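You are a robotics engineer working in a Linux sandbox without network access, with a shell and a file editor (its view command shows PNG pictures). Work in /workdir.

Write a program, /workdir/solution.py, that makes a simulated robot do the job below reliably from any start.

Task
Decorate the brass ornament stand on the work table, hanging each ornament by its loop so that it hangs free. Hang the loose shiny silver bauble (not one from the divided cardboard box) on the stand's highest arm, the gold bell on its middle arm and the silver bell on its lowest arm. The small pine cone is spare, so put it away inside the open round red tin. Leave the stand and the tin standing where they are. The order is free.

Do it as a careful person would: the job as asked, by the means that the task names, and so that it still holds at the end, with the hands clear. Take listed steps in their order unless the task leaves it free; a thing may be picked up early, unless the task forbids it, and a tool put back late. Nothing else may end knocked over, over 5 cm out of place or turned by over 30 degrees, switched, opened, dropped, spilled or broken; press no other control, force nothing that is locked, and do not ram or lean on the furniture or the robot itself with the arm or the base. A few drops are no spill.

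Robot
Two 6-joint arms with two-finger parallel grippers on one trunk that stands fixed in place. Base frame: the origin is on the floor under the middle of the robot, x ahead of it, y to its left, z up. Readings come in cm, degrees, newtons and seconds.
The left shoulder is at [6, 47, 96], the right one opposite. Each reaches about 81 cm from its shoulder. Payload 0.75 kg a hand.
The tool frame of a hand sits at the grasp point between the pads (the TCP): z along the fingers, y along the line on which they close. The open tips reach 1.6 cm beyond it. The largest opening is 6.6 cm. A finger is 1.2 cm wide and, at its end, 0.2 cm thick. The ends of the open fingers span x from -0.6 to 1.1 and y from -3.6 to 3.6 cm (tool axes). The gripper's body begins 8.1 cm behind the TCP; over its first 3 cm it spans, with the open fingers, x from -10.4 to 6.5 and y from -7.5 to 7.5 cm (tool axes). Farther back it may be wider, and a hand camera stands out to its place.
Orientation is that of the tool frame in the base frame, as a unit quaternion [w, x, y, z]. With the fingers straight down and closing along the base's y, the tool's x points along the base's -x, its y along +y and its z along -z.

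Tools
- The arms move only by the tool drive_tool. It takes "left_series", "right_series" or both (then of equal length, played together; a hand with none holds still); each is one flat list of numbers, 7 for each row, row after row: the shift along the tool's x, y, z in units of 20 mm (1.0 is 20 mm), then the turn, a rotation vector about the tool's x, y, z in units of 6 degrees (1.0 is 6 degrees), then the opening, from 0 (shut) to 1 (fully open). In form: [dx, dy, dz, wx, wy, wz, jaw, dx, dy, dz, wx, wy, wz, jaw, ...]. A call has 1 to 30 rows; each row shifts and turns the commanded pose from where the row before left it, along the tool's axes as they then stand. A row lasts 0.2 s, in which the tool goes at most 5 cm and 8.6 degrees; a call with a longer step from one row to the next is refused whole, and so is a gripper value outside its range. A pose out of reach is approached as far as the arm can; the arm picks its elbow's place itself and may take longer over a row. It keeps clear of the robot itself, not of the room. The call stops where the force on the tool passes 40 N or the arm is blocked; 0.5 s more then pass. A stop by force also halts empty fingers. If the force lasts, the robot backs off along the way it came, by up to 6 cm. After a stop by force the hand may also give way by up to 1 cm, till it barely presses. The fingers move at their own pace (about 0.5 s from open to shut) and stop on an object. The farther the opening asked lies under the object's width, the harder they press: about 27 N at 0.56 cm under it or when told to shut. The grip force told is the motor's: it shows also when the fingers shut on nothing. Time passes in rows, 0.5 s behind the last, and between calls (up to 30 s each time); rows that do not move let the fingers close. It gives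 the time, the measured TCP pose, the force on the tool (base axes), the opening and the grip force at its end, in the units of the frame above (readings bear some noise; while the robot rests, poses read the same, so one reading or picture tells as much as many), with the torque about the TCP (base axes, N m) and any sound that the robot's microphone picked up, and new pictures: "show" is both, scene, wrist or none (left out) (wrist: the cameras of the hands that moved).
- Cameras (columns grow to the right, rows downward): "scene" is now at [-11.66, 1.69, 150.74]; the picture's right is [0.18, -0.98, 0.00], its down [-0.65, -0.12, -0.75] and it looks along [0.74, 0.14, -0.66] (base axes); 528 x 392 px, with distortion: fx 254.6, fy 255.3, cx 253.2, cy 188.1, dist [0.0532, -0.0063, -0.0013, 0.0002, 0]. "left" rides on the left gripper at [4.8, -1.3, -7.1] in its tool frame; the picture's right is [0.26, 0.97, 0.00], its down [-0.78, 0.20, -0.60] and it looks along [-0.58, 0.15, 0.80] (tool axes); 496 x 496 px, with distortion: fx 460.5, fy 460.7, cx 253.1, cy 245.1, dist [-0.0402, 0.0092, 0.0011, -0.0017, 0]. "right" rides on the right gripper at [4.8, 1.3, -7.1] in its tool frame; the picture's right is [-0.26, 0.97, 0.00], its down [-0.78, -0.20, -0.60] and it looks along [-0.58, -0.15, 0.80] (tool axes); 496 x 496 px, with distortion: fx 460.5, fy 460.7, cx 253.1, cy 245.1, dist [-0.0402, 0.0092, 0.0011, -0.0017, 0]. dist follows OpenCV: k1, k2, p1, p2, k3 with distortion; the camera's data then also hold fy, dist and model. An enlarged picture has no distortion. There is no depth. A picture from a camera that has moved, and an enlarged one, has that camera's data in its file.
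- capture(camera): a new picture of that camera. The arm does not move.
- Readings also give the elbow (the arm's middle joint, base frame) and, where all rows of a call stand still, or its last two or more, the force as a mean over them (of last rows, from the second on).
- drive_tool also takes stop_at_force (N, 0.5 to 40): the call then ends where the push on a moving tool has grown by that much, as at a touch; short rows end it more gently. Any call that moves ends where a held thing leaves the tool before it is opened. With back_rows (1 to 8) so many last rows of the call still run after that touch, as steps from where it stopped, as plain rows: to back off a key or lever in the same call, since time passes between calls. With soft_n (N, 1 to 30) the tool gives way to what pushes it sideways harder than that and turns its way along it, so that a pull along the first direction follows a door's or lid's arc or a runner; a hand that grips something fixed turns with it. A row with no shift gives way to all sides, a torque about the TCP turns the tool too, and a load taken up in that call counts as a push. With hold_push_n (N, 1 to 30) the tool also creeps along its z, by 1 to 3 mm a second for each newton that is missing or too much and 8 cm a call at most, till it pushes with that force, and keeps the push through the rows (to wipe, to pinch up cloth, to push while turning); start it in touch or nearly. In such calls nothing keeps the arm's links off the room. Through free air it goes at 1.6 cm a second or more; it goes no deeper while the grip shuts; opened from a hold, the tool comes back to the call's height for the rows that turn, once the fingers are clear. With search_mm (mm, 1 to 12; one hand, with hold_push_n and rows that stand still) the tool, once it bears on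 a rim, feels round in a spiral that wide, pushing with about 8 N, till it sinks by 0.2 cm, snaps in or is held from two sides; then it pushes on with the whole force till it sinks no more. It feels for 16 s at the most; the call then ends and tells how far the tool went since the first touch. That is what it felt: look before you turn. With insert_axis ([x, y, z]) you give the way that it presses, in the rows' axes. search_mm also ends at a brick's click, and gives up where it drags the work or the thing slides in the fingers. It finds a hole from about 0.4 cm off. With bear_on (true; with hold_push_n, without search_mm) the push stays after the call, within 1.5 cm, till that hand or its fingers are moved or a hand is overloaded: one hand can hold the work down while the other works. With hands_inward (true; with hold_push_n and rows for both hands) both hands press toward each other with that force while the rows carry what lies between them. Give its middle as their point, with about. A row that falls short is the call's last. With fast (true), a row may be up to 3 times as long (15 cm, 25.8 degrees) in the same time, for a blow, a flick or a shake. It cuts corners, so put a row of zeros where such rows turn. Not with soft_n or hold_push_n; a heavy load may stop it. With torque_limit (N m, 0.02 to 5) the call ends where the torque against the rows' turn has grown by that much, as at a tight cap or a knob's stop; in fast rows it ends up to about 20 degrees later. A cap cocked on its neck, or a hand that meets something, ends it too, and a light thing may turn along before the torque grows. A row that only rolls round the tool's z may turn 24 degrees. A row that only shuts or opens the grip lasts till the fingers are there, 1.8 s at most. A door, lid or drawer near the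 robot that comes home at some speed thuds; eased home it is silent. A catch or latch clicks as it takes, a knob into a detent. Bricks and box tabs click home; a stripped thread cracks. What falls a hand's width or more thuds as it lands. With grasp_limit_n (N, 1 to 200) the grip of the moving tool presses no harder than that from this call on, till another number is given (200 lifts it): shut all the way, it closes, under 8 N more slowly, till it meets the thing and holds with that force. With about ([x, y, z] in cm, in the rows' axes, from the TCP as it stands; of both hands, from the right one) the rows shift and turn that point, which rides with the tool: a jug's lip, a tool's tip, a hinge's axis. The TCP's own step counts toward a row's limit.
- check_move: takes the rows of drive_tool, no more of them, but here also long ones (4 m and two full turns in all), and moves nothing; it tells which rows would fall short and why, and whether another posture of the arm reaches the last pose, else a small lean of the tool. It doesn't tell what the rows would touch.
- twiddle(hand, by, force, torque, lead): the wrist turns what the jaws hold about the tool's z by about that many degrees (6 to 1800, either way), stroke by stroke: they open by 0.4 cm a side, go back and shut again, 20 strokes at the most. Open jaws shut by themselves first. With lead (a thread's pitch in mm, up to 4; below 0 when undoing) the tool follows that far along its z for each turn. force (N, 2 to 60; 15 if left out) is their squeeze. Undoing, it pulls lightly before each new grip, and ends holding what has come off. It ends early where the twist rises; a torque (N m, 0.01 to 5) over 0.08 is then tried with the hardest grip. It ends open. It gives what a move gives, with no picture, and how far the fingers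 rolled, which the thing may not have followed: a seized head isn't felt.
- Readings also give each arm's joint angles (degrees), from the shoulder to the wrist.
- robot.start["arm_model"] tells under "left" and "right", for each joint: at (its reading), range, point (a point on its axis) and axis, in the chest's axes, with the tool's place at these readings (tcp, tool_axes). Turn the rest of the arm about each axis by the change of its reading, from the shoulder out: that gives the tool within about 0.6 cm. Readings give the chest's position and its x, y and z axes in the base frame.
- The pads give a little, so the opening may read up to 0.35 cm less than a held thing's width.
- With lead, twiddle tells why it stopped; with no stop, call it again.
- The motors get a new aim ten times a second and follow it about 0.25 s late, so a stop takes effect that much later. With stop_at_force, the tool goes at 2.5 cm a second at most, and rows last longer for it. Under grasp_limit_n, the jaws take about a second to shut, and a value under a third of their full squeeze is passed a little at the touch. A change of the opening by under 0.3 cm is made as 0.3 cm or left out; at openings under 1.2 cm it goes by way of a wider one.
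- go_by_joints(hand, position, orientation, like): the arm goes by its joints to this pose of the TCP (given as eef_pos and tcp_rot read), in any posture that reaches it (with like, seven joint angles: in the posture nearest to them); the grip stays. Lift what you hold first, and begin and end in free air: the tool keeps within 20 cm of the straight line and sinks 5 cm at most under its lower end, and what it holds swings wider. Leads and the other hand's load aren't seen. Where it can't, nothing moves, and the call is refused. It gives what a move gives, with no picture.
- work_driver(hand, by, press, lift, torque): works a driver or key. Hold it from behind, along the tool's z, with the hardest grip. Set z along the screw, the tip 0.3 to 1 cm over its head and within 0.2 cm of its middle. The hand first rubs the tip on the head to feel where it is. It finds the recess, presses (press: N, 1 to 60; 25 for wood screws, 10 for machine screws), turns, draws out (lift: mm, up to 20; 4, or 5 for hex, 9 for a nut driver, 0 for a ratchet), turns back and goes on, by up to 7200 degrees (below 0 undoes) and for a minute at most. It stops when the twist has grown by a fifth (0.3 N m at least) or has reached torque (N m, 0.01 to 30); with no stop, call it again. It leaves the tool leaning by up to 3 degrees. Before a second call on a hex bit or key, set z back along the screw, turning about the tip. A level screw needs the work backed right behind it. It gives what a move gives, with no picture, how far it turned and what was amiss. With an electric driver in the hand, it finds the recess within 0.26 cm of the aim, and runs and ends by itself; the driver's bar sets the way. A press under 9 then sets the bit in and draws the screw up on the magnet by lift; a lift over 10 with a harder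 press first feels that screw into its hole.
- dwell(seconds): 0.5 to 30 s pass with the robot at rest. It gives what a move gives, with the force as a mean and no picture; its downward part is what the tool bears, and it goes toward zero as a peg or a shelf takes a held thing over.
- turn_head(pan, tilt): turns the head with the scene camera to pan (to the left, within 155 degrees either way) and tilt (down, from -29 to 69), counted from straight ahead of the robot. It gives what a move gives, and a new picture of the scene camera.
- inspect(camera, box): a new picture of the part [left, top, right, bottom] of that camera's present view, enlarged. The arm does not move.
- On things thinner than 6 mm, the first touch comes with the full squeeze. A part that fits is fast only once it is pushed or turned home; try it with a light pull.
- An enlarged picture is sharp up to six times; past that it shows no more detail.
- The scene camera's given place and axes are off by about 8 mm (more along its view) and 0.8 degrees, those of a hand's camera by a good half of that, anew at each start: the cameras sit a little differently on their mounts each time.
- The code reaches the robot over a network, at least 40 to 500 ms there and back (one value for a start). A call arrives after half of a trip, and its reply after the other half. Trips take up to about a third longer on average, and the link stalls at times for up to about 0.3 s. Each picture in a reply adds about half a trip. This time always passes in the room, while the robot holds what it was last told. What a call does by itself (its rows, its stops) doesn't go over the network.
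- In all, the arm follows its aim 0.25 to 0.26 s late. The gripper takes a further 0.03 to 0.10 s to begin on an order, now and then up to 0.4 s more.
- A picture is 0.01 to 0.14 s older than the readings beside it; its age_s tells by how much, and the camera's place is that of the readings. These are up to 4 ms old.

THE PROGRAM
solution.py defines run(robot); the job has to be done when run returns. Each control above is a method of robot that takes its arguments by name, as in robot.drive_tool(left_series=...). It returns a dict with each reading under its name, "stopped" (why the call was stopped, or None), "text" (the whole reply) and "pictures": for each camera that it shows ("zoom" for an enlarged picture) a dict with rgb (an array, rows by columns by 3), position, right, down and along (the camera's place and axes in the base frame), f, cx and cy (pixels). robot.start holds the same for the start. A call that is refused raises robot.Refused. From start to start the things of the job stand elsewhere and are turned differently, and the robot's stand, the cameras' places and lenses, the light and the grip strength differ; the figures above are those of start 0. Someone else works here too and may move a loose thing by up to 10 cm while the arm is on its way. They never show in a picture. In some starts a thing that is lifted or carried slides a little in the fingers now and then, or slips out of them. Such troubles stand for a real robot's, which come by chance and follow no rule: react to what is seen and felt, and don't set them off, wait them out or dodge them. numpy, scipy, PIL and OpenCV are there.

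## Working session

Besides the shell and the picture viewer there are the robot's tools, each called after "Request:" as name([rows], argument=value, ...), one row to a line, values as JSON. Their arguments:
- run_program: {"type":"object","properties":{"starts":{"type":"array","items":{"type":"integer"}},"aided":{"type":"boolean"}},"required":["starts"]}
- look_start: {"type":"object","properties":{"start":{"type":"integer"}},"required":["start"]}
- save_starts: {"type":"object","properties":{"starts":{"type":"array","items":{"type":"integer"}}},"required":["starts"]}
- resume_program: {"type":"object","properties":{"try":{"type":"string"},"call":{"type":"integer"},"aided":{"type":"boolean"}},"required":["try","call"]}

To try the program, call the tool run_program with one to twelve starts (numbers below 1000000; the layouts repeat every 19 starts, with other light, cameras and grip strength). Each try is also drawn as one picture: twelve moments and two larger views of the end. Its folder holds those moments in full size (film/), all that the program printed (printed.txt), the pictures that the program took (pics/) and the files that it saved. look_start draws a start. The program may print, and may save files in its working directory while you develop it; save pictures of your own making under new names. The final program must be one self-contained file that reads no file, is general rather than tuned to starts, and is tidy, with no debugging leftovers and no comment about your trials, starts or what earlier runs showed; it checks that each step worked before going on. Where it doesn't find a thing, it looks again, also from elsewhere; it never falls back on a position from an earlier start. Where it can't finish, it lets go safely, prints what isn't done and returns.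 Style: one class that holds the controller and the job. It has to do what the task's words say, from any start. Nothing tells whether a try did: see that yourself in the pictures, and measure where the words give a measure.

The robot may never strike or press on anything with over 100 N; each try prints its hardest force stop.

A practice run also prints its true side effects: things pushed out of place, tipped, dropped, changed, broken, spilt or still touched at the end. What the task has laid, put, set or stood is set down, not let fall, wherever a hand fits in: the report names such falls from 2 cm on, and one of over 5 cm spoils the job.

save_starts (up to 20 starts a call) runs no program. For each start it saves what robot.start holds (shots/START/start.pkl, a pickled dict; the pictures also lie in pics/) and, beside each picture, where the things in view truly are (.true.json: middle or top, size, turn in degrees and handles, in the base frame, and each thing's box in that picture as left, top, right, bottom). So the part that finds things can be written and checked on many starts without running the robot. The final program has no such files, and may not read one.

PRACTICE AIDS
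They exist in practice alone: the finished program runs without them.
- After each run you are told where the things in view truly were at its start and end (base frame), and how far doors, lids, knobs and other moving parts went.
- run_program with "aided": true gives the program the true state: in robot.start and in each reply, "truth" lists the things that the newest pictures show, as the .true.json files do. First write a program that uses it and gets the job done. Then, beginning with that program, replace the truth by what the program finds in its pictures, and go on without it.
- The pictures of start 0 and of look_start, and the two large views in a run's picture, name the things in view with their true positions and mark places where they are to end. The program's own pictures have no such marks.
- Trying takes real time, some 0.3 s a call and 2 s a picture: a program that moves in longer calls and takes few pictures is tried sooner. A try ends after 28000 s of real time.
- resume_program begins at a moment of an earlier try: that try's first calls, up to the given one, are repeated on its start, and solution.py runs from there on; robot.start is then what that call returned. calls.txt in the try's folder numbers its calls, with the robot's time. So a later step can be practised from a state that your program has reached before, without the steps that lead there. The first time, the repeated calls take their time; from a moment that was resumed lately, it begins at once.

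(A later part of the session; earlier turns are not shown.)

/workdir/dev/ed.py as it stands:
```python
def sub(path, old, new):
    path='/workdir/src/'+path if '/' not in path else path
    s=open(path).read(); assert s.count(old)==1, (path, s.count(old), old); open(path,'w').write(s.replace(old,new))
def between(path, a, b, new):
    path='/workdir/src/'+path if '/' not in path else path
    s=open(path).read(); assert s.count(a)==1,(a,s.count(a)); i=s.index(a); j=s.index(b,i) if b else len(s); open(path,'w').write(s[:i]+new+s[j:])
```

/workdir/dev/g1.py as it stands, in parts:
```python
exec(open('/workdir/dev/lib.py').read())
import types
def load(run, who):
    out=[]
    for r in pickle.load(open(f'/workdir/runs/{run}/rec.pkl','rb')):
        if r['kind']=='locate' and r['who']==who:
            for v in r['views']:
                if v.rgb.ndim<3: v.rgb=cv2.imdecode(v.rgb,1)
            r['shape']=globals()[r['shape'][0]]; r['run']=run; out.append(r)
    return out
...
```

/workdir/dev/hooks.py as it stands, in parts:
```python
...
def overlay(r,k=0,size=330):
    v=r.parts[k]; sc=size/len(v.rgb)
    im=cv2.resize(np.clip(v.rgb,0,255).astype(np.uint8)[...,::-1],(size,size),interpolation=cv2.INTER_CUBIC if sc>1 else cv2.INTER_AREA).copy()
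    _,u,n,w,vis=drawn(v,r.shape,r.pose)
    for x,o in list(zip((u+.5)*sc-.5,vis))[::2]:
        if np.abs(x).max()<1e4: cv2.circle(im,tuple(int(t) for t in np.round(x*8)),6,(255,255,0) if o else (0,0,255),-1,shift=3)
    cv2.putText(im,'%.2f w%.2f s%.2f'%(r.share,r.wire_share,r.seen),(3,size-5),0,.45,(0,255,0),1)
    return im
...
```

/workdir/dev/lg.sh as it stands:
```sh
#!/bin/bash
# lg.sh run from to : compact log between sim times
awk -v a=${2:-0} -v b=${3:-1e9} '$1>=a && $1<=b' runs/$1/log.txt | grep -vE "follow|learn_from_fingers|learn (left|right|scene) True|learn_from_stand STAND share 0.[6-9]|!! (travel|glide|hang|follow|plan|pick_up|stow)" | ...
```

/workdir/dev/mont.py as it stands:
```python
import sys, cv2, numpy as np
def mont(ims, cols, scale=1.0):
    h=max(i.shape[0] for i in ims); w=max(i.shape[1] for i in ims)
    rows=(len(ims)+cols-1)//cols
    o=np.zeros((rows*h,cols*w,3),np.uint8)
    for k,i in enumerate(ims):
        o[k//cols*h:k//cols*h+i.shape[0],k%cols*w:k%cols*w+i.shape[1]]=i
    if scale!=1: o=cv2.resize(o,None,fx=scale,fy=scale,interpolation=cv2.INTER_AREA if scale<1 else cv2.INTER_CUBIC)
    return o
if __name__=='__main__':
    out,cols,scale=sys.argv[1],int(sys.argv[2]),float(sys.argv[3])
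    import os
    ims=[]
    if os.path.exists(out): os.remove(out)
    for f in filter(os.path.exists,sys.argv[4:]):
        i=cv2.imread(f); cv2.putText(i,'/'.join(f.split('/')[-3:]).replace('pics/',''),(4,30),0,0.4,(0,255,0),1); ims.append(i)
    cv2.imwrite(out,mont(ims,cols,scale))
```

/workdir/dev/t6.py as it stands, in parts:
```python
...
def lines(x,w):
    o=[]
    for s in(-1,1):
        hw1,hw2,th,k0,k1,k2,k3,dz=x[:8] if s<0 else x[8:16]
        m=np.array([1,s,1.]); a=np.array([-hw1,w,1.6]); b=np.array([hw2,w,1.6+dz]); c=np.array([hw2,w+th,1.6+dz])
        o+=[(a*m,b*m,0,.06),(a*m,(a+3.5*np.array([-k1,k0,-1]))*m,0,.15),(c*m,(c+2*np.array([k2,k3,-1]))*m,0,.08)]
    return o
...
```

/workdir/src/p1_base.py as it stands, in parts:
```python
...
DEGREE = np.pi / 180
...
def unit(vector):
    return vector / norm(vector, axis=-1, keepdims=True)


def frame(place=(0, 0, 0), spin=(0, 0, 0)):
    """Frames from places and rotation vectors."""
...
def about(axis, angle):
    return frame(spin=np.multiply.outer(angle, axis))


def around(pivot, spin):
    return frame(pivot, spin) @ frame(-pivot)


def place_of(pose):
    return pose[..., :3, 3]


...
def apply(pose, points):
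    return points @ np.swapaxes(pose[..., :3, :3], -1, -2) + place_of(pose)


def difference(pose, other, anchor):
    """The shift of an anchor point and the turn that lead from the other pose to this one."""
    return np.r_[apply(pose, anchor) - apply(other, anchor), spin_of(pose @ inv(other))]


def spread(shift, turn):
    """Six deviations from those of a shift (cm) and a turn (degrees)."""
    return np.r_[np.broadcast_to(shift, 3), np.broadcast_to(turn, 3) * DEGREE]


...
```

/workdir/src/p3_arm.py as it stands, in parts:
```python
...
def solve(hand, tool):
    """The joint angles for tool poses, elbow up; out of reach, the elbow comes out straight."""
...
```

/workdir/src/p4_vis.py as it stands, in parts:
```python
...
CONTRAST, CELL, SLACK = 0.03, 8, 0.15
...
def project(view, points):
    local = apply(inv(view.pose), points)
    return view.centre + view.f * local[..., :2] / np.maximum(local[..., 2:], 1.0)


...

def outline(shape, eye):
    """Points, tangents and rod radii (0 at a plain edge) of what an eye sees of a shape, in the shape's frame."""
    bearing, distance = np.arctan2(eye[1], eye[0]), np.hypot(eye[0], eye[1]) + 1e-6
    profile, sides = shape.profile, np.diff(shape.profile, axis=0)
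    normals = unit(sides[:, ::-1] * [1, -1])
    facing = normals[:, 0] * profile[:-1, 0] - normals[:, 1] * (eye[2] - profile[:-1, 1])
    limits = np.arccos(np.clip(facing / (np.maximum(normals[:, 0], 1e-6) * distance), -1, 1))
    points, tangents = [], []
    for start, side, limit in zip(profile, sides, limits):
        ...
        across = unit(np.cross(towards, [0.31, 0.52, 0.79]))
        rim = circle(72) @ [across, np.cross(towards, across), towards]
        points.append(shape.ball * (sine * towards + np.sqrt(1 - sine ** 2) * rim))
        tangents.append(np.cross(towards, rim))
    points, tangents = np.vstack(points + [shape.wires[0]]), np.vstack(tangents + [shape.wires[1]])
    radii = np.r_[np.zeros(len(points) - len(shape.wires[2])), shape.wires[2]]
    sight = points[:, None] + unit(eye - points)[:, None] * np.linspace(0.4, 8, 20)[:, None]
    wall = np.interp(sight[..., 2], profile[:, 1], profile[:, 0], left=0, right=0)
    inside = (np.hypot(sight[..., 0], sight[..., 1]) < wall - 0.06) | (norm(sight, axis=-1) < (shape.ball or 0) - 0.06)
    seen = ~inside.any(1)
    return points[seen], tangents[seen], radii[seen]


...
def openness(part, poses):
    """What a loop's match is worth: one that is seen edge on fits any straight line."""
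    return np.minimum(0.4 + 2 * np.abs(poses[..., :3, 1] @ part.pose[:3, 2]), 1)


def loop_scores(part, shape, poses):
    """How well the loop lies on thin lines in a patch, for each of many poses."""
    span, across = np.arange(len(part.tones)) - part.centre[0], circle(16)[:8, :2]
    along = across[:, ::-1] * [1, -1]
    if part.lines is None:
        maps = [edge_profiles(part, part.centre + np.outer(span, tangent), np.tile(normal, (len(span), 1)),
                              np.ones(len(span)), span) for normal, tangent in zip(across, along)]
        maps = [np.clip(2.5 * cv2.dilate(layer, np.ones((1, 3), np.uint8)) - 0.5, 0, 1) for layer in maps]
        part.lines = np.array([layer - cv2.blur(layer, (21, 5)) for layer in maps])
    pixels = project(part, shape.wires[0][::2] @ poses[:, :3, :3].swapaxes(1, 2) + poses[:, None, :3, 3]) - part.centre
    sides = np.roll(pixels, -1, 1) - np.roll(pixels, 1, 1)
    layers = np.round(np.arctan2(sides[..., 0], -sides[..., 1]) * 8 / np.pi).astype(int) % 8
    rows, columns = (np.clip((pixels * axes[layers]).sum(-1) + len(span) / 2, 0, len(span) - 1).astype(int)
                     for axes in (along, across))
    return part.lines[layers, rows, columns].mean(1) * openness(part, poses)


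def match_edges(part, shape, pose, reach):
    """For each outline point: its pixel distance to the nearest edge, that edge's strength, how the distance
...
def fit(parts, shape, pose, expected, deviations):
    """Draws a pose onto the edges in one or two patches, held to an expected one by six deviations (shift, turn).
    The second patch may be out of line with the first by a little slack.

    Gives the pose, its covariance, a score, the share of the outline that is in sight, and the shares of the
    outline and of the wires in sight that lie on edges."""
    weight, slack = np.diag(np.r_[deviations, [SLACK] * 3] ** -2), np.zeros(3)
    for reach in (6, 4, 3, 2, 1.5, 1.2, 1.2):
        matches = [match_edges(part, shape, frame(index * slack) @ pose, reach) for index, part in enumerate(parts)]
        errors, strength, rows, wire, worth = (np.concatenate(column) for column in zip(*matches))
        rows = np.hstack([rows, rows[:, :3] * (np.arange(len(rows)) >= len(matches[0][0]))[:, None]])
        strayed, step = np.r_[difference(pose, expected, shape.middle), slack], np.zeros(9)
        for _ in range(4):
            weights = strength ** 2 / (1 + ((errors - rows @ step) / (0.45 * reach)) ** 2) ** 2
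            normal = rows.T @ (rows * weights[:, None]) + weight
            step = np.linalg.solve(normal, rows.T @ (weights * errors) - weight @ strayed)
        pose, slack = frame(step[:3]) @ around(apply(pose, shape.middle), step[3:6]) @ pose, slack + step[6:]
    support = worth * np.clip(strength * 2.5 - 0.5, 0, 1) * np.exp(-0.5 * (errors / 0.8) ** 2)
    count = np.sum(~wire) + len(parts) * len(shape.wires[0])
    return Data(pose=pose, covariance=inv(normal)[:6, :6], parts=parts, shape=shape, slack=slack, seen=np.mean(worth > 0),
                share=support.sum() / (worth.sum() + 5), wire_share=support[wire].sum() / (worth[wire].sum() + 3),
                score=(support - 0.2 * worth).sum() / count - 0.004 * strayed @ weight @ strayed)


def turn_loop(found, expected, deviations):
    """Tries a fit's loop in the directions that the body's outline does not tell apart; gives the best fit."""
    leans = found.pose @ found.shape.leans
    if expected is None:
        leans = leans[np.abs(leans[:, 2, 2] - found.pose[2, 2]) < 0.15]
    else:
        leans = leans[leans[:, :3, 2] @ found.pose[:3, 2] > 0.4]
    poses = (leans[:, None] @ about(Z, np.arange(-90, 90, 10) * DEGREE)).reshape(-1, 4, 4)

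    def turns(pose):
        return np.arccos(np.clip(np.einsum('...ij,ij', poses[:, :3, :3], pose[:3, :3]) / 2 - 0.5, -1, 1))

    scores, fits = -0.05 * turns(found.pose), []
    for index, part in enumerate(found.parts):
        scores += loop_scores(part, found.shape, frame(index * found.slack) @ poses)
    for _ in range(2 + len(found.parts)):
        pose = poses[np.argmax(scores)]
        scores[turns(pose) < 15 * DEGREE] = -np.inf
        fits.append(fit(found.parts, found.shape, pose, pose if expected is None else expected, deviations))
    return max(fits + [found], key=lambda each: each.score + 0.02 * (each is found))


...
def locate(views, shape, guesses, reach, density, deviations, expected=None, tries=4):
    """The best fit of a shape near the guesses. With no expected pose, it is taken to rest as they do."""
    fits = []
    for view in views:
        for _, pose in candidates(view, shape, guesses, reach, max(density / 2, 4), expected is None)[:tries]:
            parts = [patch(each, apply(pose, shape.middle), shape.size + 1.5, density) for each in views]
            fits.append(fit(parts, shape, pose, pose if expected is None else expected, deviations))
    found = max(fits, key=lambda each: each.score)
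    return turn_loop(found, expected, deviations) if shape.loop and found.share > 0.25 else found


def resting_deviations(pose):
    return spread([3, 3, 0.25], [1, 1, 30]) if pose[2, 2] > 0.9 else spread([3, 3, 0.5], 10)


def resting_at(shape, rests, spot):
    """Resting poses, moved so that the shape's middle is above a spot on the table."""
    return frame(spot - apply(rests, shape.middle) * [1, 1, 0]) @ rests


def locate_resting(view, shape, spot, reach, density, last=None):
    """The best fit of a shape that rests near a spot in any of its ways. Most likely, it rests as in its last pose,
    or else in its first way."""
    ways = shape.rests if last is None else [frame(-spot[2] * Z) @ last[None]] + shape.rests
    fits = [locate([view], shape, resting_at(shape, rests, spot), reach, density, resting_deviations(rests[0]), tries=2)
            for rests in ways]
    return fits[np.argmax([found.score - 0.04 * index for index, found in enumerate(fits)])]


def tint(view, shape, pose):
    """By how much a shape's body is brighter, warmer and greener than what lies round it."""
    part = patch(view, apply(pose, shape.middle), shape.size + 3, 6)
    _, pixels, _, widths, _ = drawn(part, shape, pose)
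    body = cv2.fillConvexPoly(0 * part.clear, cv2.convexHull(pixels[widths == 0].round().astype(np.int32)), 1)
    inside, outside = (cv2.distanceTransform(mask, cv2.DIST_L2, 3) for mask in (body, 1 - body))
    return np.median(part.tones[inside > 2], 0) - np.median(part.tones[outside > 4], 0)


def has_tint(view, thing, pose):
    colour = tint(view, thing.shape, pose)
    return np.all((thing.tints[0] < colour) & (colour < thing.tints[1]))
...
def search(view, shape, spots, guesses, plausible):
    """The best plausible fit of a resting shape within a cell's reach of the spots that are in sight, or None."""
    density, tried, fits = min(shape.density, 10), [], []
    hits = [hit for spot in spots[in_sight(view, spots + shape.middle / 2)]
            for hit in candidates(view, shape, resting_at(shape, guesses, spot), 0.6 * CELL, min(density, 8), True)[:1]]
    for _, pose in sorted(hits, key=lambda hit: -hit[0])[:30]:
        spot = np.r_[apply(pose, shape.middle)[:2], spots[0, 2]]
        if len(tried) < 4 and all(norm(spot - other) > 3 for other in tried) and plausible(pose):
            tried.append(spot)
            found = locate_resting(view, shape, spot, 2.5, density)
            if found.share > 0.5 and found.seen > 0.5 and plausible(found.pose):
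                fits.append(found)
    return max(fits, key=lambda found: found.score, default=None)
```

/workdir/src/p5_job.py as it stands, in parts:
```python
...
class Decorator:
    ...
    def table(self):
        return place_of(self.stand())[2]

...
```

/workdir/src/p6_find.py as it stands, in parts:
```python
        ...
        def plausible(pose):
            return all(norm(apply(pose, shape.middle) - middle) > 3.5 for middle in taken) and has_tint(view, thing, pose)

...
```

View /workdir/v/a.png

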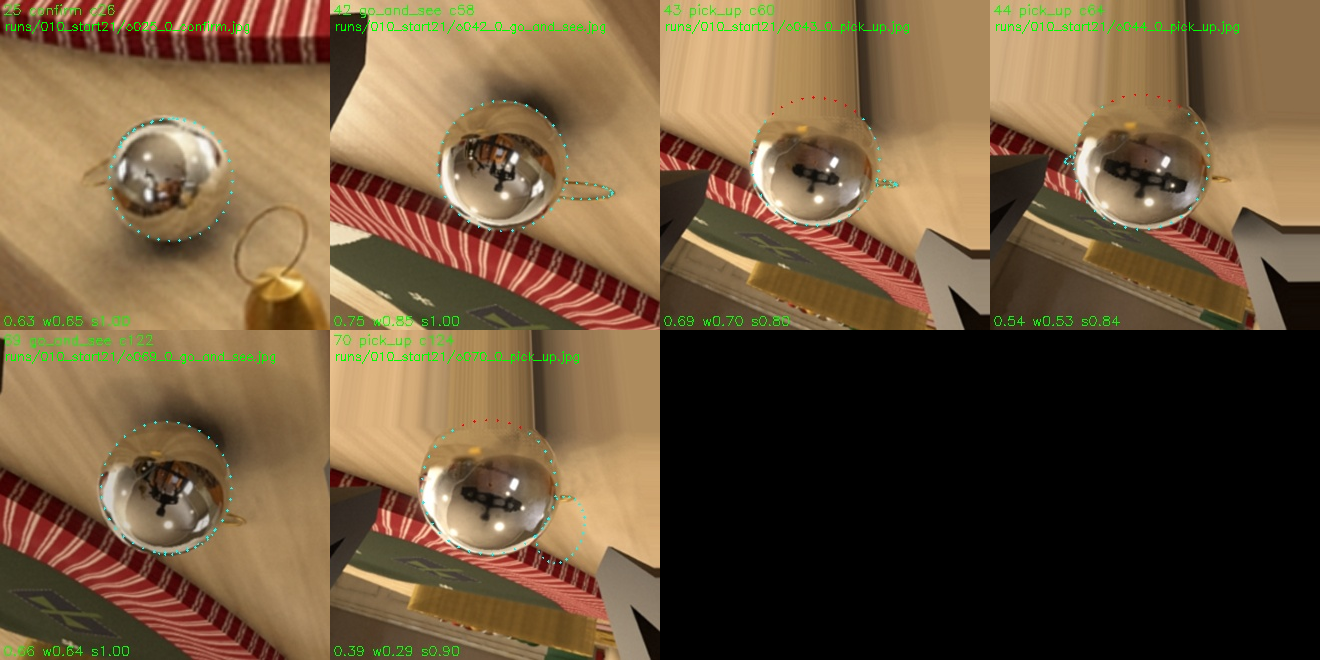

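```bash
cd /workdir; W=170 dev/lg.sh 010_start22 60 800 | grep -E "gold|TRUTH|surveyed|find_hang|BELL|STOPPED|not where" | grep -vE "pick_up BELL|confirm BELL" | head -70
```

```text
83.7 c25 surveyed [('tin', 'err 0.3'), ('gold bell', 'err 0.9'), ('silver bauble', 'err 0.3'), ('silver bell', 'err 0.3'), ('pine cone', 'err 0.2')]
83.7 c25 handle gold bell
83.7 c25 plan gold bell left True cost 7.0 | pick head -80 pitch 38 | goal head -66 pitch 38 tilt 0 yaw 10 q [21 57 65 66 48 -105] [32 38 66 45 39 -60] cpu 0.3
104.6 c29 27 go_and_see BELL 0.70 w0.72 s1.00 n 1 at [58.19 12.44 75.64] axis [-0.01 0 1]
104.6 c29 plan gold bell left True cost 4.9 | pick head -78 pitch 38 | goal head -66 pitch 38 tilt 0 yaw 10 q [22 55 70 69 45 -104] [32 38 66 45 39 -60] cpu 0.2
104.6 c29 pick_up left gold bell
122.7 c36 hang left gold bell
128.0 c40 32 measure_grip BELL 0.58 w0.71 s0.70 n 2 d [0.2 0.1 0 -1.2 -0.7 -0.8]
135.5 c43 34 measure_grip BELL 0.70 w0.63 s0.68 n 1 d [-0.2 1.2 -0 1.3 2 2.4]
139.1 c44 let_go left gold bell
158.4 c52 37 find_hanging BELL 0.63 w0.61 s0.95 n 1 d [1.6 2.5 -0.1 3.3 1.2 36.5]
158.4 c52 surveyed [('tin', 'err 0.4'), ('gold bell', 'done'), ('silver bauble', 'err 0.3'), ('silver bell', 'err 0.3'), ('pine cone', 'err 0.2')]
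260.0 c83 53 find_hanging BAUBLE 0.64 w0.67 s0.95 n 1 d [-2.6 2.3 0 0.2 3.2 96.2]
260.0 c83 surveyed [('tin', 'err 0.5'), ('silver bauble', 'done'), ('silver bell', 'err 0.3'), ('pine cone', 'err 0.2')]
280.5 c87 56 go_and_see BELL 0.69 w0.78 s1.00 n 1 at [39.93 -8.35 76.1] axis [-0.01 -0.01 1]
285.6 c88 TRUTH silver bell [39.2 -8.4 76] -> [45 -15.9 76] [0 0 1]
285.6 c89 !! handle the silver bell is not where it was
302.4 c96 62 search BELL 0.76 w0.84 s1.00 n 1 scene spots 101 at [45.54 -15.67 76.12] axis [-0.02 0 1] tint [-0.32 0.04 0.01]
302.4 c96 surveyed [('tin', 'err 0.6'), ('silver bell', 'err 0.1'), ('pine cone', 'err 0.2')]
375.6 c122 surveyed [('tin', 'err 0.8'), ('silver bell', 'err 0.1'), ('pine cone', 'done')]
394.7 c126 73 go_and_see BELL 0.70 w0.77 s1.00 n 1 at [45.58 -15.64 76.22] axis [-0.02 -0 1]
423.0 c137 78 measure_grip BELL 0.66 w0.74 s0.79 n 1 d [-0.4 -0.9 0.1 0.9 1.4 7.8]
429.2 c139 80 measure_grip BELL 0.67 w0.72 s0.80 n 1 d [-0.1 0.1 -0.1 -0.5 -0.2 -0.5]
437.6 c142 82 measure_grip BELL 0.64 w0.70 s0.80 n 1 d [0.2 0.1 -0.1 -0.1 -0.8 -1.9]
462.9 c152 85 find_hanging BELL 0.81 w0.82 s0.92 n 1 d [-2.4 -1 0 -1.1 -2 50.3]
462.9 c152 surveyed [('tin', 'err 0.8'), ('silver bell', 'done')]
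462.9 c156 88 find_hanging BELL 0.61 w0.69 s0.08 n 1 d [1.8 2.4 -0 0.2 -0.1 12.3]
462.9 c156 89 find_hanging BAUBLE 0.63 w0.64 s0.97 n 1 d [-2.6 2.4 0.1 2 1.8 96.8]
462.9 c156 90 find_hanging BELL 0.80 w0.82 s0.92 n 1 d [-2.4 -1 0 -1.1 -2.1 50.5]
472.7 c158 92 find_hanging BELL 0.66 w0.71 s0.95 n 1 d [1.6 1.4 -0.2 2.9 2.4 30]
472.7 c158 93 search BELL NONE left spots 101
472.7 c158 94 search BELL NONE left spots 101
490.3 c161 96 find_hanging BELL 0.00 w0.00 s0.00 n 1 d [1 3.1 0 0 0 0]
500.2 c164 98 find_hanging BELL 0.00 w0.00 s0.00 n 1 d [-1.1 4.3 0 0 0 20]
510.6 c167 100 find_hanging BELL 0.00 w0.00 s0.00 n 1 d [-1.5 -3.2 0 0 0 60]
516.3 c168 101 find_hanging BELL 0.56 w0.63 s0.08 n 1 d [1.8 2.4 -0 0 -0.3 10.5]
516.3 c168 102 search BELL 0.52 w0.08 s0.78 n 1 scene spots 101 at [48.54 3.12 77.76] axis [0.86 -0.5 0.03] tint [-0.25 0.23 0.06]
516.3 c168 103 search BELL NONE scene spots 101
516.3 c168 surveyed [('tin', 'err 0.9'), ('gold bell', 'err 17.6'), ('silver bauble', 'done'), ('silver bell', 'done'), ('pine cone', 'done')]
516.3 c168 handle gold bell
516.3 c172 107 search BELL 0.54 w0.35 s0.76 n 1 scene spots 101 at [48.59 3.15 77.65] axis [0.85 -0.52 0.06] tint [-0.25 0.23 0.06]
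516.3 c172 108 search BELL NONE scene spots 101
549.0 c174 111 search BELL NONE left spots 101
549.0 c174 112 search BELL NONE left spots 101
567.4 c177 115 search BELL NONE right spots 101
567.4 c177 116 search BELL NONE right spots 101
583.4 c180 119 search BELL NONE left spots 101
583.4 c180 120 search BELL NONE left spots 101
597.1 c183 123 search BELL NONE right spots 101
597.1 c183 124 search BELL NONE right spots 101
605.1 c184 126 search BELL NONE scene spots 101
605.1 c184 127 search BELL NONE scene spots 101
605.1 c184 surveyed [('tin', 'err 0.9'), ('gold bell', None)]
605.1 c188 130 search BELL 0.51 w0.24 s0.74 n 1 scene spots 101 at [48.53 3.07 77.74] axis [0.86 -0.51 0.05] tint [-0.25 0.23 0.06]
605.1 c188 131 search BELL 0.52 w0.31 s0.75 n 1 scene spots 101 at [48.56 3.1 77.71] axis [0.86 -0.52 0.05] tint [-0.25 0.23 0.06]
639.2 c190 133 search BELL NONE left spots 101
639.2 c190 134 search BELL NONE left spots 101
656.9 c193 136 search BELL NONE right spots 101
656.9 c193 137 search BELL NONE right spots 101
672.3 c196 139 search BELL NONE left spots 101
672.3 c196 140 search BELL NONE left spots 101
685.8 c199 142 search BELL NONE right spots 101
685.8 c199 143 search BELL NONE right spots 101
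693.5 c200 144 search BELL NONE scene spots 101
693.5 c200 145 search BELL 0.52 w0.32 s0.75 n 1 scene spots 101 at [48.57 3.1 77.7] axis [0.85 -0.52 0.05] tint [-0.25 0.23 0.06]
693.5 c200 surveyed [('tin', 'err 0.9'), ('gold bell', 'err 17.6')]
693.5 c200 handle gold bell
693.5 c204 148 find_hanging BAUBLE 0.64 w0.65 s0.95 n 1 d [-2.6 2.3 0 0.3 3.2 97.4]
693.5 c204 149 find_hanging BELL 0.80 w0.82 s0.92 n 1 d [-2.4 -1 0 -1.1 -2 50.4]
693.5 c204 surveyed [('tin', 'err 0.9'), ('silver bauble', 'done'), ('silver bell', 'done'), ('pine cone', 'done')]
```

```bash
cd /workdir; W=200 dev/lg.sh 010_start31 215 420 | grep -vE "confirm (TIN|CONE)|stow|CONE" | head -50
```

```text
222.0 c69 jaw left 0 -> 5.87 12.8
225.0 c70 hang left silver bauble
245.2 c76 46 measure_grip BAUBLE 0.71 w0.67 s0.64 n 2 d [0.2 -0.1 -0.1 -0.4 -0.8 -2.1]
245.2 c76 grip True change [0.14 -0.08 0.06 0.59 -2.1 -0.58] loop in arm [13.19 0.22 0.02]
258.2 c81 48 measure_grip BAUBLE 0.62 w0.74 s0.87 n 1 d [0.3 -0.1 0 -0.2 0.3 0.6]
258.2 c81 grip True change [0.31 0.1 0.1 -0.45 0.56 0.07] loop in arm [7 -0.29 0.53]
262.5 c82 let_go left silver bauble
264.9 c83 jaw left 6.6 -> 6.61 0.1
287.1 c91 51 find_hanging BAUBLE 0.71 w0.63 s0.94 n 1 d [-2.1 2.3 -0.2 -0.2 3 46.8]
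287.1 c91 52 confirm BELL 0.74 w0.70 s1.00 n 1 at [41.15 -3.57 76.4] axis [-0.04 -0 1]
287.1 c91 surveyed [('tin', 'err 1.0'), ('silver bauble', 'done'), ('silver bell', 'err 0.5'), ('pine cone', 'err 0.5')]
287.1 c91 handle silver bell
287.1 c91 plan silver bell left True cost 5.8 | pick head -91 pitch 38 | goal head -15 pitch 46 tilt 10 yaw 0 q [44 49 80 80 34 -110] [54 42 64 -36 43 69] cpu 0.3
299.4 c92 watch right [-7.53 -35.62 37]
307.6 c95 54 go_and_see BELL 0.58 w0.73 s1.00 n 1 at [41.42 -3.33 75.88] axis [-0.01 -0 1]
307.6 c95 plan silver bell left True cost 5.5 | pick head -91 pitch 38 | goal head -15 pitch 46 tilt 10 yaw 0 q [43 50 80 81 34 -109] [54 42 64 -36 43 69] cpu 0.2
307.6 c95 pick_up left silver bell
313.5 c97 55 pick_up BELL 0.70 w0.74 s0.75 n 1 d [0 -0 -0.1 -0.1 -0.3 -0.4]
317.1 c99 56 pick_up BELL 0.71 w0.84 s0.77 n 1 d [-0 0 -0 0 -0.2 1]
325.2 c101 jaw left 0 -> 3.53 11.2
328.5 c102 TRUTH pine cone [39.2 -12 76] -> [38.7 -13.2 76] [0 0 1]
328.5 c102 STOPPED drive_tool stopped in row 10 (left hand): the held thing left the tool; the commanded pose is now the measured one | clock: 328.5 left_eef_pos: [43.04, -3.37, 87.44] left_tcp_rot: [
328.5 c102 !! handle the left arm stopped: stopped in row 10 (left hand): the held thing left the tool; the commanded pose is now the measured one
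328.5 c102 put_back left silver bell
330.3 c103 set_down left silver bell
345.4 c110 let_go left silver bell
347.9 c111 jaw left 5.2 -> 5.2 0.0
364.4 c116 jaw left 6.6 -> 6.61 0.1
371.0 c121 59 confirm BELL 0.25 w0.10 s1.00 n 1 at [35.44 -7.13 79.42] axis [0.88 0.29 -0.38]
371.0 c121 61 search BELL NONE scene spots 101
371.0 c121 62 search BELL NONE scene spots 101
394.9 c123 64 confirm BELL 0.34 w0.00 s0.25 n 1 at [39.6 -5.46 77.67] axis [-0.03 0.02 1]
394.9 c123 65 search BELL NONE left spots 101
394.9 c123 66 search BELL NONE left spots 101
411.1 c126 68 confirm BELL 0.16 w0.01 s0.60 n 1 at [40.59 -3.98 77.66] axis [-0.04 0.01 1]
411.1 c126 69 search BELL NONE right spots 101
411.1 c126 70 search BELL 0.72 w0.82 s0.84 n 1 right spots 101 at [37.7 -7.1 77.8] axis [0.86 -0.5 -0.11] tint [-0.04 -0.1 -0.02]
```

```bash
cd /workdir; W=200 dev/lg.sh 010_start31 411.2 600 | grep -vE "confirm (TIN|CONE)|stow|CONE" | head -24; grep -E " c15[78] " runs/010_start22/log.txt | cut -c1-220; python3 dev/mont.py v/a.png 4 1 runs/010_start22/o{091,092,102}_*.jpg runs/010_start31/o070_*.jpg $(ls runs/010_start31/o*confirm.jpg | tail -4)
```

```text
423.7 c127 surveyed [('tin', 'err 1.0'), ('silver bell', 'err 1.4'), ('pine cone', 'err 0.6')]
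423.7 c127 handle pine cone
423.7 c127 plan pine cone right True cost 4.7 | pick head 72 pitch 69 | goal head 56 pitch 70 tilt 0 q [41 26 108 24 29 -49] [16 41 75 20 47 -46] cpu 1.1
430.9 c129 plan pine cone right True cost 4.7 | pick head 79 pitch 69 | goal head 56 pitch 70 tilt 0 q [39 26 108 29 30 -56] [16 41 75 20 47 -46] cpu 1.2
430.9 c129 pick_up right pine cone
446.5 c135 jaw right 0 -> 4.23 12.7
462.4 c145 set_down right pine cone
468.1 c146 let_go right pine cone
470.4 c147 jaw right 5.53 -> 5.53 0.1
483.0 c150 jaw right 6.6 -> 6.61 0.0
483.0 c154 82 confirm BELL 0.68 w0.87 s1.00 n 1 at [38.17 -7.69 77.6] axis [0.87 -0.48 -0.12]
483.0 c154 surveyed [('tin', 'err 0.7'), ('silver bell', 'err 1.8'), ('pine cone', 'done')]
483.0 c154 handle silver bell
483.0 c154 !! handle no grasp leads to its place
483.0 c158 85 confirm BELL 0.68 w0.88 s1.00 n 1 at [38.32 -7.7 77.4] axis [0.87 -0.48 -0.12]
483.0 c158 surveyed [('tin', 'err 0.8'), ('silver bell', 'err 1.9')]
483.0 c158 handle silver bell
483.0 c158 !! handle no grasp leads to its place
483.0 c162 88 confirm BELL 0.69 w0.88 s1.00 n 1 at [38.42 -7.71 77.25] axis [0.87 -0.48 -0.12]
483.0 c162 surveyed [('tin', 'err 0.8'), ('silver bell', 'err 2.0')]
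483.0 c162 handle silver bell
483.0 c162 !! handle no grasp leads to its place
483.0 c166 91 confirm BELL 0.70 w0.88 s1.00 n 1 at [38.51 -7.72 77.11] axis [0.87 -0.49 -0.11]
483.0 c166 surveyed [('tin', 'err 0.8'), ('silver bell', 'err 2.1')]
 472.7 c157     follow left 4.0 dq [ 38.1  25.4   3.8  35.8  -4.9 -14.3] err [-0.07  0.05  0.13 -0.08  0.31  0.17] tcp [-0.1   0.09 -0.12] w 6.60
 472.7 c158   locate 91 learn_from_stand STAND share 0.85 wire 0.83 seen 0.74 n 1 d [ 0.2 -0.  -0.4  0.2  0.1 -0.6]
 472.7 c158   learn left True offs [-0.64 -0.04  0.18  0.36 -0.05 -0.58] mount [-0.6  -0.46  0.03 -0.23  0.19 -0.02] stand [ 54.11  -1.03  76.06 135.32]
 472.7 c158   locate 92 find_hanging BELL share 0.66 wire 0.71 seen 0.95 n 1 d [ 1.6  1.4 -0.2  2.9  2.4 30. ]
 472.7 c158   locate 93 search BELL NONE left spots 101
 472.7 c158   locate 94 search BELL NONE left spots 101
```

View /workdir/v/a.png

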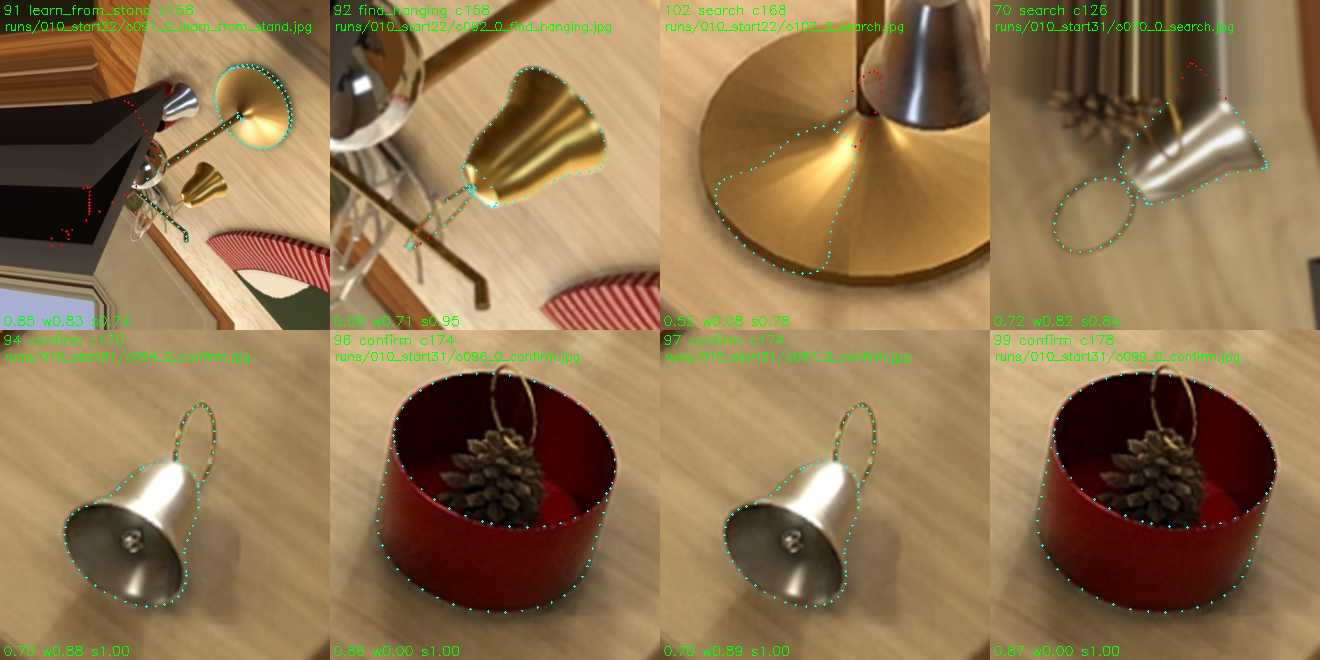

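```bash
cd /workdir; python3 dev/mont.py v/a.png 5 0.8 runs/010_start21/o{104,105,107,109}_*.jpg runs/010_start21/o{119,127,130}_*.jpg;  grep -h "measure_grip" runs/010_start{22,24,25,26,28,29,31}/log.txt | grep locate | awk '{printf "%s %s/%s/%s/%s; ", substr($6,1,3),$8,$10,$12,$14}'
```

```text
BEL 0.58/0.71/0.70/2; BEL 0.70/0.63/0.68/1; BAU 0.80/0.76/0.65/2; BAU 0.77/0.73/0.67/2; BAU 0.73/0.71/0.85/1; BEL 0.66/0.74/0.79/1; BEL 0.67/0.72/0.80/1; BEL 0.64/0.70/0.80/1; BEL 0.52/0.40/0.55/2; BEL 0.52/0.42/0.56/2; BEL 0.65/0.68/0.70/1; BEL 0.67/0.79/0.82/1; BEL 0.62/0.69/0.79/1; BAU 0.68/0.69/0.79/1; BAU 0.72/0.75/0.78/1; BAU 0.68/0.72/0.81/1; BEL 0.65/0.77/0.68/2; BEL 0.62/0.66/0.73/2; BEL 0.60/0.62/0.67/2; BAU 0.73/0.64/0.83/1; BAU 0.73/0.72/0.83/1; BAU 0.75/0.84/0.83/1; BEL 0.72/0.80/0.58/1; BEL 0.65/0.72/0.69/1; BEL 0.75/0.76/0.59/1; BEL 0.54/0.40/0.68/2; BEL 0.54/0.40/0.68/2; BEL 0.60/0.74/0.62/2; BEL 0.71/0.72/0.61/1; BAU 0.71/0.70/0.51/2; BAU 0.72/0.75/0.41/2; BAU 0.77/0.71/0.60/1; BEL 0.71/0.80/0.59/1; BEL 0.78/0.65/0.55/1; BEL 0.56/0.74/0.76/2; BEL 0.59/0.70/0.66/2; BAU 0.69/0.69/0.80/2; BAU 0.62/0.65/0.88/1; BEL 0.65/0.78/0.86/1; BEL 0.64/0.77/0.84/1; BEL 0.53/0.51/0.74/2; BEL 0.74/0.75/0.71/1; BAU 0.67/0.60/0.86/1; BAU 0.76/0.75/0.59/2; BAU 0.68/0.67/0.85/1; BEL 0.68/0.71/0.71/1; BEL 0.65/0.82/0.79/1; BEL 0.68/0.64/0.74/1; BEL 0.50/0.65/0.73/2; BEL 0.58/0.62/0.73/1; BAU 0.71/0.67/0.64/2; BAU 0.62/0.74/0.87/1; 
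```

View /workdir/v/a.png

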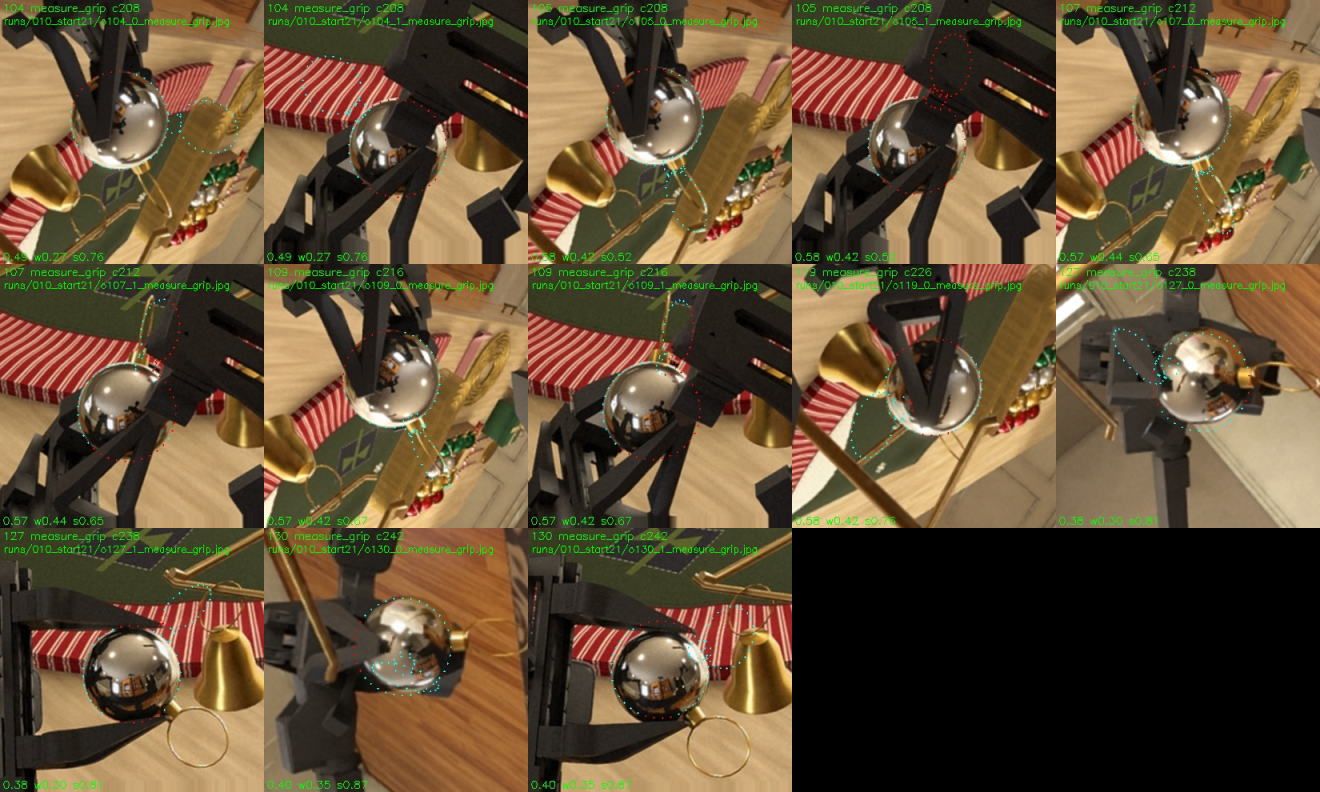

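```bash
cd /workdir; cp -r src src_v3; cat dev/g1.py; cat dev/lib.py | head -30; cat > /tmp/e1.py <<'EOF'
import sys; sys.path.insert(0,'/workdir/dev')
from ed import *
P='p4_vis.py'
sub(P, '''    inside = (np.hypot(sight[..., 0], sight[..., 1]) < wall - 0.06) | (norm(sight, axis=-1) < (shape.ball or 0) - 0.06)
    seen = ~inside.any(1)
    return points[seen], tangents[seen], radii[seen]
''', '''    inside = (np.hypot(sight[..., 0], sight[..., 1]) < wall - 0.06) | (norm(sight, axis=-1) < (shape.ball or 0) - 0.06)
    seen = ~inside.any(1) & ((radii == 0) | beside_ball(shape, points, eye))
    return points[seen], tangents[seen], radii[seen]
''')
sub(P, '''def outline(shape, eye):''', '''def beside_ball(shape, points, eye):
    """Whether points, from the middle of a shape's ball, show clear of it: on a mirror, any wire seems to fit."""
    sight = unit(points - eye)
    return not shape.ball or norm(points - sight * (points * sight).sum(-1, keepdims=True), axis=-1) > shape.ball + 0.25


def outline(shape, eye):''')
sub(P, '''    pixels = project(part, shape.wires[0][::2] @ poses[:, :3, :3].swapaxes(1, 2) + poses[:, None, :3, 3]) - part.centre
''', '''    points, places = shape.wires[0][::2] @ poses[:, :3, :3].swapaxes(1, 2), poses[:, None, :3, 3]
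    pixels, clear = project(part, points + places) - part.centre, beside_ball(shape, points, place_of(part.pose) - places)
''')
sub(P, "    return part.lines[layers, rows, columns].mean(1) * openness(part, poses)", "    return (clear * part.lines[layers, rows, columns]).mean(1) * openness(part, poses)")
between(P, '''    Gives the pose, its covariance''', "def turn_loop", '''    Gives the pose, its covariance, a score, the share of the outline that is in sight, the share of that which lies
    on edges, and that share for the wires alone, in the patch that shows them best."""
    weight, slack = np.diag(np.r_[deviations, [SLACK] * 3] ** -2), np.zeros(3)
    for reach in (6, 4, 3, 2, 1.5, 1.2, 1.2):
        matches = [match_edges(part, shape, frame(index * slack) @ pose, reach) for index, part in enumerate(parts)]
        errors, strength, rows, wire, worth = (np.concatenate(column) for column in zip(*matches))
        second = np.arange(len(rows)) >= len(matches[0][0])
        rows = np.hstack([rows, rows[:, :3] * second[:, None]])
        strayed, step = np.r_[difference(pose, expected, shape.middle), slack], np.zeros(9)
        for _ in range(4):
            weights = strength ** 2 / (1 + ((errors - rows @ step) / (0.45 * reach)) ** 2) ** 2
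            normal = rows.T @ (rows * weights[:, None]) + weight
            step = np.linalg.solve(normal, rows.T @ (weights * errors) - weight @ strayed)
        pose, slack = frame(step[:3]) @ around(apply(pose, shape.middle), step[3:6]) @ pose, slack + step[6:]
    support = worth * np.clip(strength * 2.5 - 0.5, 0, 1) * np.exp(-0.5 * (errors / 0.8) ** 2)
    count = np.sum(~wire) + len(parts) * len(shape.wires[0])
    return Data(pose=pose, covariance=inv(normal)[:6, :6], parts=parts, shape=shape, slack=slack,
                score=(support - 0.2 * worth).sum() / count - 0.004 * strayed @ weight @ strayed,
                seen=np.mean(worth > 0), share=support.sum() / (worth.sum() + 5),
                wire_share=max(support[own].sum() / (worth[own].sum() + 5) for own in (wire & second, wire & ~second)))


''')
sub(P, "        leans = leans[leans[:, :3, 2] @ found.pose[:3, 2] > 0.4]", "        leans = leans[leans[:, :3, 2] @ found.pose[:3, 2] > np.cos(3 * deviations[5])]")
sub(P, '''    return turn_loop(found, expected, deviations) if shape.loop and found.share > 0.25 else found
''', '''    unsure = shape.loop and deviations[5] > 5 * DEGREE
    return turn_loop(found, expected, deviations) if unsure and found.share > 0.25 else found
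''')
between(P, "def resting_deviations", "def tint(", '''def resting_deviations(pose):
    return spread([3, 3, 0.25], [1, 1, 30] if pose[2, 2] > 0.9 else 10)


def resting_at(shape, rests, spot):
    """Resting poses, moved so that the shape's middle is above a spot on the table."""
    return frame(spot - apply(rests, shape.middle) * [1, 1, 0]) @ rests


def grounded(shape, pose):
    """The pose, raised or lowered until the shape's body touches the height zero."""
    rims = shape.profile @ [-norm(pose[2, :2]), pose[2, 2]]
    return frame(-(pose[2, 3] + min(rims.min(), -(shape.ball or 0))) * Z) @ pose


def locate_resting(view, shape, spot, reach, density, last=None):
    """The best fit of a shape that rests near a spot in any of its ways. Most likely, it rests as in its last pose,
    or else in its first way."""
    ways = shape.rests if last is None else [grounded(shape, last)[None]] + shape.rests
    fits = [locate([view], shape, resting_at(shape, rests, spot), reach, density, resting_deviations(rests[0]), tries=2)
            for rests in ways]
    return fits[np.argmax([found.score - 0.04 * index for index, found in enumerate(fits)])]


def is_clear(found):
    return found.seen > 0.5 and found.share > (0.5 if found.wire_share > 0.5 or not found.shape.loop else 0.6)


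''')
sub(P, "            if found.share > 0.5 and found.seen > 0.5 and plausible(found.pose):", "            if is_clear(found) and plausible(found.pose):")
EOF
python3 /tmp/e1.py
```

```text
exec(open('/workdir/dev/lib.py').read())
import types
def load(run, who):
    out=[]
    for r in pickle.load(open(f'/workdir/runs/{run}/rec.pkl','rb')):
        if r['kind']=='locate' and r['who']==who:
            for v in r['views']:
                if v.rgb.ndim<3: v.rgb=cv2.imdecode(v.rgb,1)
            r['shape']=globals()[r['shape'][0]]; r['run']=run; out.append(r)
    return out
if __name__=='__main__':
    cases=[]
    for s in (0,8,4,1):
        for r in load(f'009_start{s}','measure_grip'):
            if r['args'][1]==2:
                cases.append(dict(run=r['run'],n=r['n'],views=r['views'],shape='BELL' if r['shape'] is BELL else 'BAUBLE',expected=r['args'][4],truth=r['truth'],stand=r['stand']))
    print(len(cases)); pickle.dump(cases,open('/workdir/dev/grip_cases.pkl','wb'))
import sys,pickle,time,glob,json; sys.path.insert(0,'/workdir/dev')
exec(''.join(open(f).read() for f in sorted(glob.glob('/workdir/src/p[1-4]*.py'))))
from mont import mont
np.set_printoptions(linewidth=200,suppress=True,precision=2)
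def overlay(r,k=0,size=330):
    v=r.parts[k]; sc=size/len(v.rgb)
    im=cv2.resize(np.clip(v.rgb,0,255).astype(np.uint8)[...,::-1],(size,size),interpolation=cv2.INTER_CUBIC if sc>1 else cv2.INTER_AREA).copy()
    _,u,n,w,vis=drawn(v,r.shape,r.pose)
    for s in(-1,1):
        for x,o in zip((u+s*n*w[:,None]+.5)*sc-.5,vis):
            if np.abs(x).max()<1e4: cv2.circle(im,tuple(int(t) for t in np.round(x*8)),4,(255,255,0) if o else (0,0,255),-1,shift=3)
    cv2.putText(im,'%.2f w%.2f s%.2f'%(r.share,r.wire_share,r.seen),(3,size-5),0,.45,(0,255,0),1)
    return im
NAMES={'gold bell ornament':'gold bell','silver bell ornament':'silver bell','shiny silver bauble':'silver bauble','pine cone ornament':'pine cone','round tin':'tin'}
def true_poses(truth):
    T={o['name']:o for o in truth}; out={}
    for k,n in NAMES.items():
        if k in T:
            o=T[k]; P=frame(o['centre'],np.radians(o['yaw'])*Z)@about(X,np.radians(o['tilt']))
            out[n]=P@frame(-Z*(2.3 if 'bauble' in k else o['size'][2]/2))
    if 'top arm of the stand' in T:
        o=T['top arm of the stand']; a=np.radians(o['yaw']-90); out['stand']=frame(o['top'],a*Z)@frame([-7,0,-33.2])
    return out
```

```bash
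cd /workdir; cat > dev/g4.py <<'EOF'
__name__='x'
exec(open('/workdir/dev/g1.py').read())
R=np.random.default_rng(1)
def measure(views,shape,E,tool=None):
    dev=spread(1.2,25 if shape.ball else 12)
    for guesses,leeway in (E[None],1),(E[None],2):
        f=locate(views,shape,guesses,2.5,shape.density,leeway*dev,E)
        if f.share>0.45 and f.wire_share>0.5: break
    return f,leeway
if sys.argv[1]=='21':
    for r in load('010_start21','measure_grip'):
        if r['args'][3][0]>2: continue
        f,l=measure(r['views'],r['shape'],r['args'][4])
        print(r['n'],l,'%.2f w%.2f'%(f.share,f.wire_share),f.pose[:3,2])
        for k in range(len(f.parts)): cv2.imwrite('/workdir/v/g_%03d_%d.jpg'%(r['n'],k),overlay(f,k,220))
else:
    for s in sys.argv[1:]:
        o=[]
        for r in load('010_start'+s,'measure_grip'):
            if r['args'][3][0]>2: continue
            f,l=measure(r['views'],r['shape'],r['args'][4]); d=difference(f.pose,r['pose'],r['shape'].loop*Z)
            t='%d:%d w%.2f e%.1f'%(r['n'],l,f.wire_share,norm(d[:3]))
            if r['shape'].ball:
                a=R.uniform(30,130); E=r['pose']@about(Z,R.uniform(0,7))@about(X,a*DEGREE)@about(Z,R.uniform(0,7))
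                f,l=measure(r['views'],r['shape'],E); d=difference(f.pose,r['pose'],r['shape'].loop*Z)
                t+=' [%d:%d w%.2f e%.1f]'%(a,l,f.wire_share,norm(d[:3]))
            o.append(t)
        print(s,' | '.join(o),flush=True)
EOF
rm -f v/g_*; (OMP_NUM_THREADS=1 timeout 550 python3 dev/g4.py 22 24 25 26 28 29 31 > /tmp/m1.txt 2>&1 &); OMP_NUM_THREADS=1 timeout 550 python3 dev/g4.py 21; sleep 60; cat /tmp/m1.txt
```

```text
33 1 0.57 w0.56 [0.06 0.14 0.99]
35 2 0.65 w0.50 [0.07 0.17 0.98]
80 1 0.69 w0.74 [0.03 0.03 1.  ]
82 1 0.60 w0.72 [-0.02 -0.04  1.  ]
84 1 0.64 w0.74 [-0.02  0.01  1.  ]
104 2 0.56 w0.29 [ 0.28 -0.59  0.76]
107 2 0.57 w0.40 [ 0.31 -0.45  0.84]
109 2 0.60 w0.38 [ 0.59 -0.4   0.7 ]
111 2 0.56 w0.39 [ 0.14 -0.42  0.9 ]
114 2 0.50 w0.39 [ 0.68 -0.21  0.7 ]
116 1 0.82 w0.75 [ 0.95 -0.13  0.28]
118 2 0.61 w0.34 [-0.79 -0.42 -0.46]
121 2 0.60 w0.34 [ 0.39 -0.79 -0.47]
124 2 0.69 w0.76 [-0.25 -0.76 -0.6 ]
127 2 0.59 w0.77 [-0.37 -0.7  -0.62]
130 2 0.43 w0.37 [-0.55 -0.47 -0.69]
22 32:1 w0.70 e0.0 | 34:1 w0.60 e0.0 | 46:1 w0.70 e0.0 [81:2 w0.69 e0.4] | 48:1 w0.69 e0.0 [124:2 w0.69 e0.1] | 50:1 w0.68 e0.0 [112:2 w0.66 e0.0] | 78:1 w0.71 e0.0 | 80:1 w0.69 e0.0 | 82:1 w0.67 e0.0
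24 32:2 w0.53 e0.0 | 35:1 w0.65 e0.0 | 55:1 w0.76 e0.0 | 57:1 w0.66 e0.0 | 78:1 w0.66 e0.0 [32:1 w0.66 e0.0] | 80:1 w0.72 e0.0 [62:1 w0.53 e1.9] | 82:1 w0.69 e0.0 [75:1 w0.69 e0.1]
25 32:1 w0.72 e0.0 | 34:1 w0.68 e0.0 | 36:1 w0.57 e0.0 | 48:1 w0.63 e0.0 [50:1 w0.63 e3.7] | 50:1 w0.69 e0.0 [58:1 w0.68 e0.1] | 52:1 w0.81 e0.0 [126:2 w0.77 e0.5] | 63:1 w0.75 e0.0 | 65:1 w0.68 e0.0 | 67:1 w0.71 e0.0
26 32:1 w0.62 e0.0 | 35:1 w0.73 e0.0 | 37:1 w0.67 e0.0 | 50:1 w0.67 e0.0 [57:1 w0.64 e1.7] | 52:1 w0.74 e0.0 [81:2 w0.19 e7.0] | 54:1 w0.66 e0.0 [107:2 w0.44 e10.0] | 65:1 w0.76 e0.0 | 67:1 w0.56 e0.0
28 32:1 w0.75 e0.0 | 34:1 w0.67 e0.0 | 46:1 w0.77 e0.0 [33:1 w0.76 e0.0] | 48:1 w0.62 e0.0 [36:1 w0.64 e0.4] | 59:1 w0.75 e0.0 | 61:1 w0.73 e0.0
29 32:1 w0.50 e0.0 | 34:1 w0.72 e0.0 | 46:1 w0.58 e0.0 [89:2 w0.58 e2.5] | 48:1 w0.73 e0.0 [80:2 w0.71 e0.0] | 50:1 w0.65 e0.0 [44:1 w0.64 e0.0] | 61:1 w0.67 e0.0 | 63:1 w0.79 e0.0 | 65:1 w0.61 e0.0
31 32:1 w0.65 e0.0 | 34:1 w0.59 e0.0 | 46:1 w0.61 e0.0 [108:2 w0.64 e0.1] | 48:1 w0.71 e0.0 [49:1 w0.70 e0.1]
```

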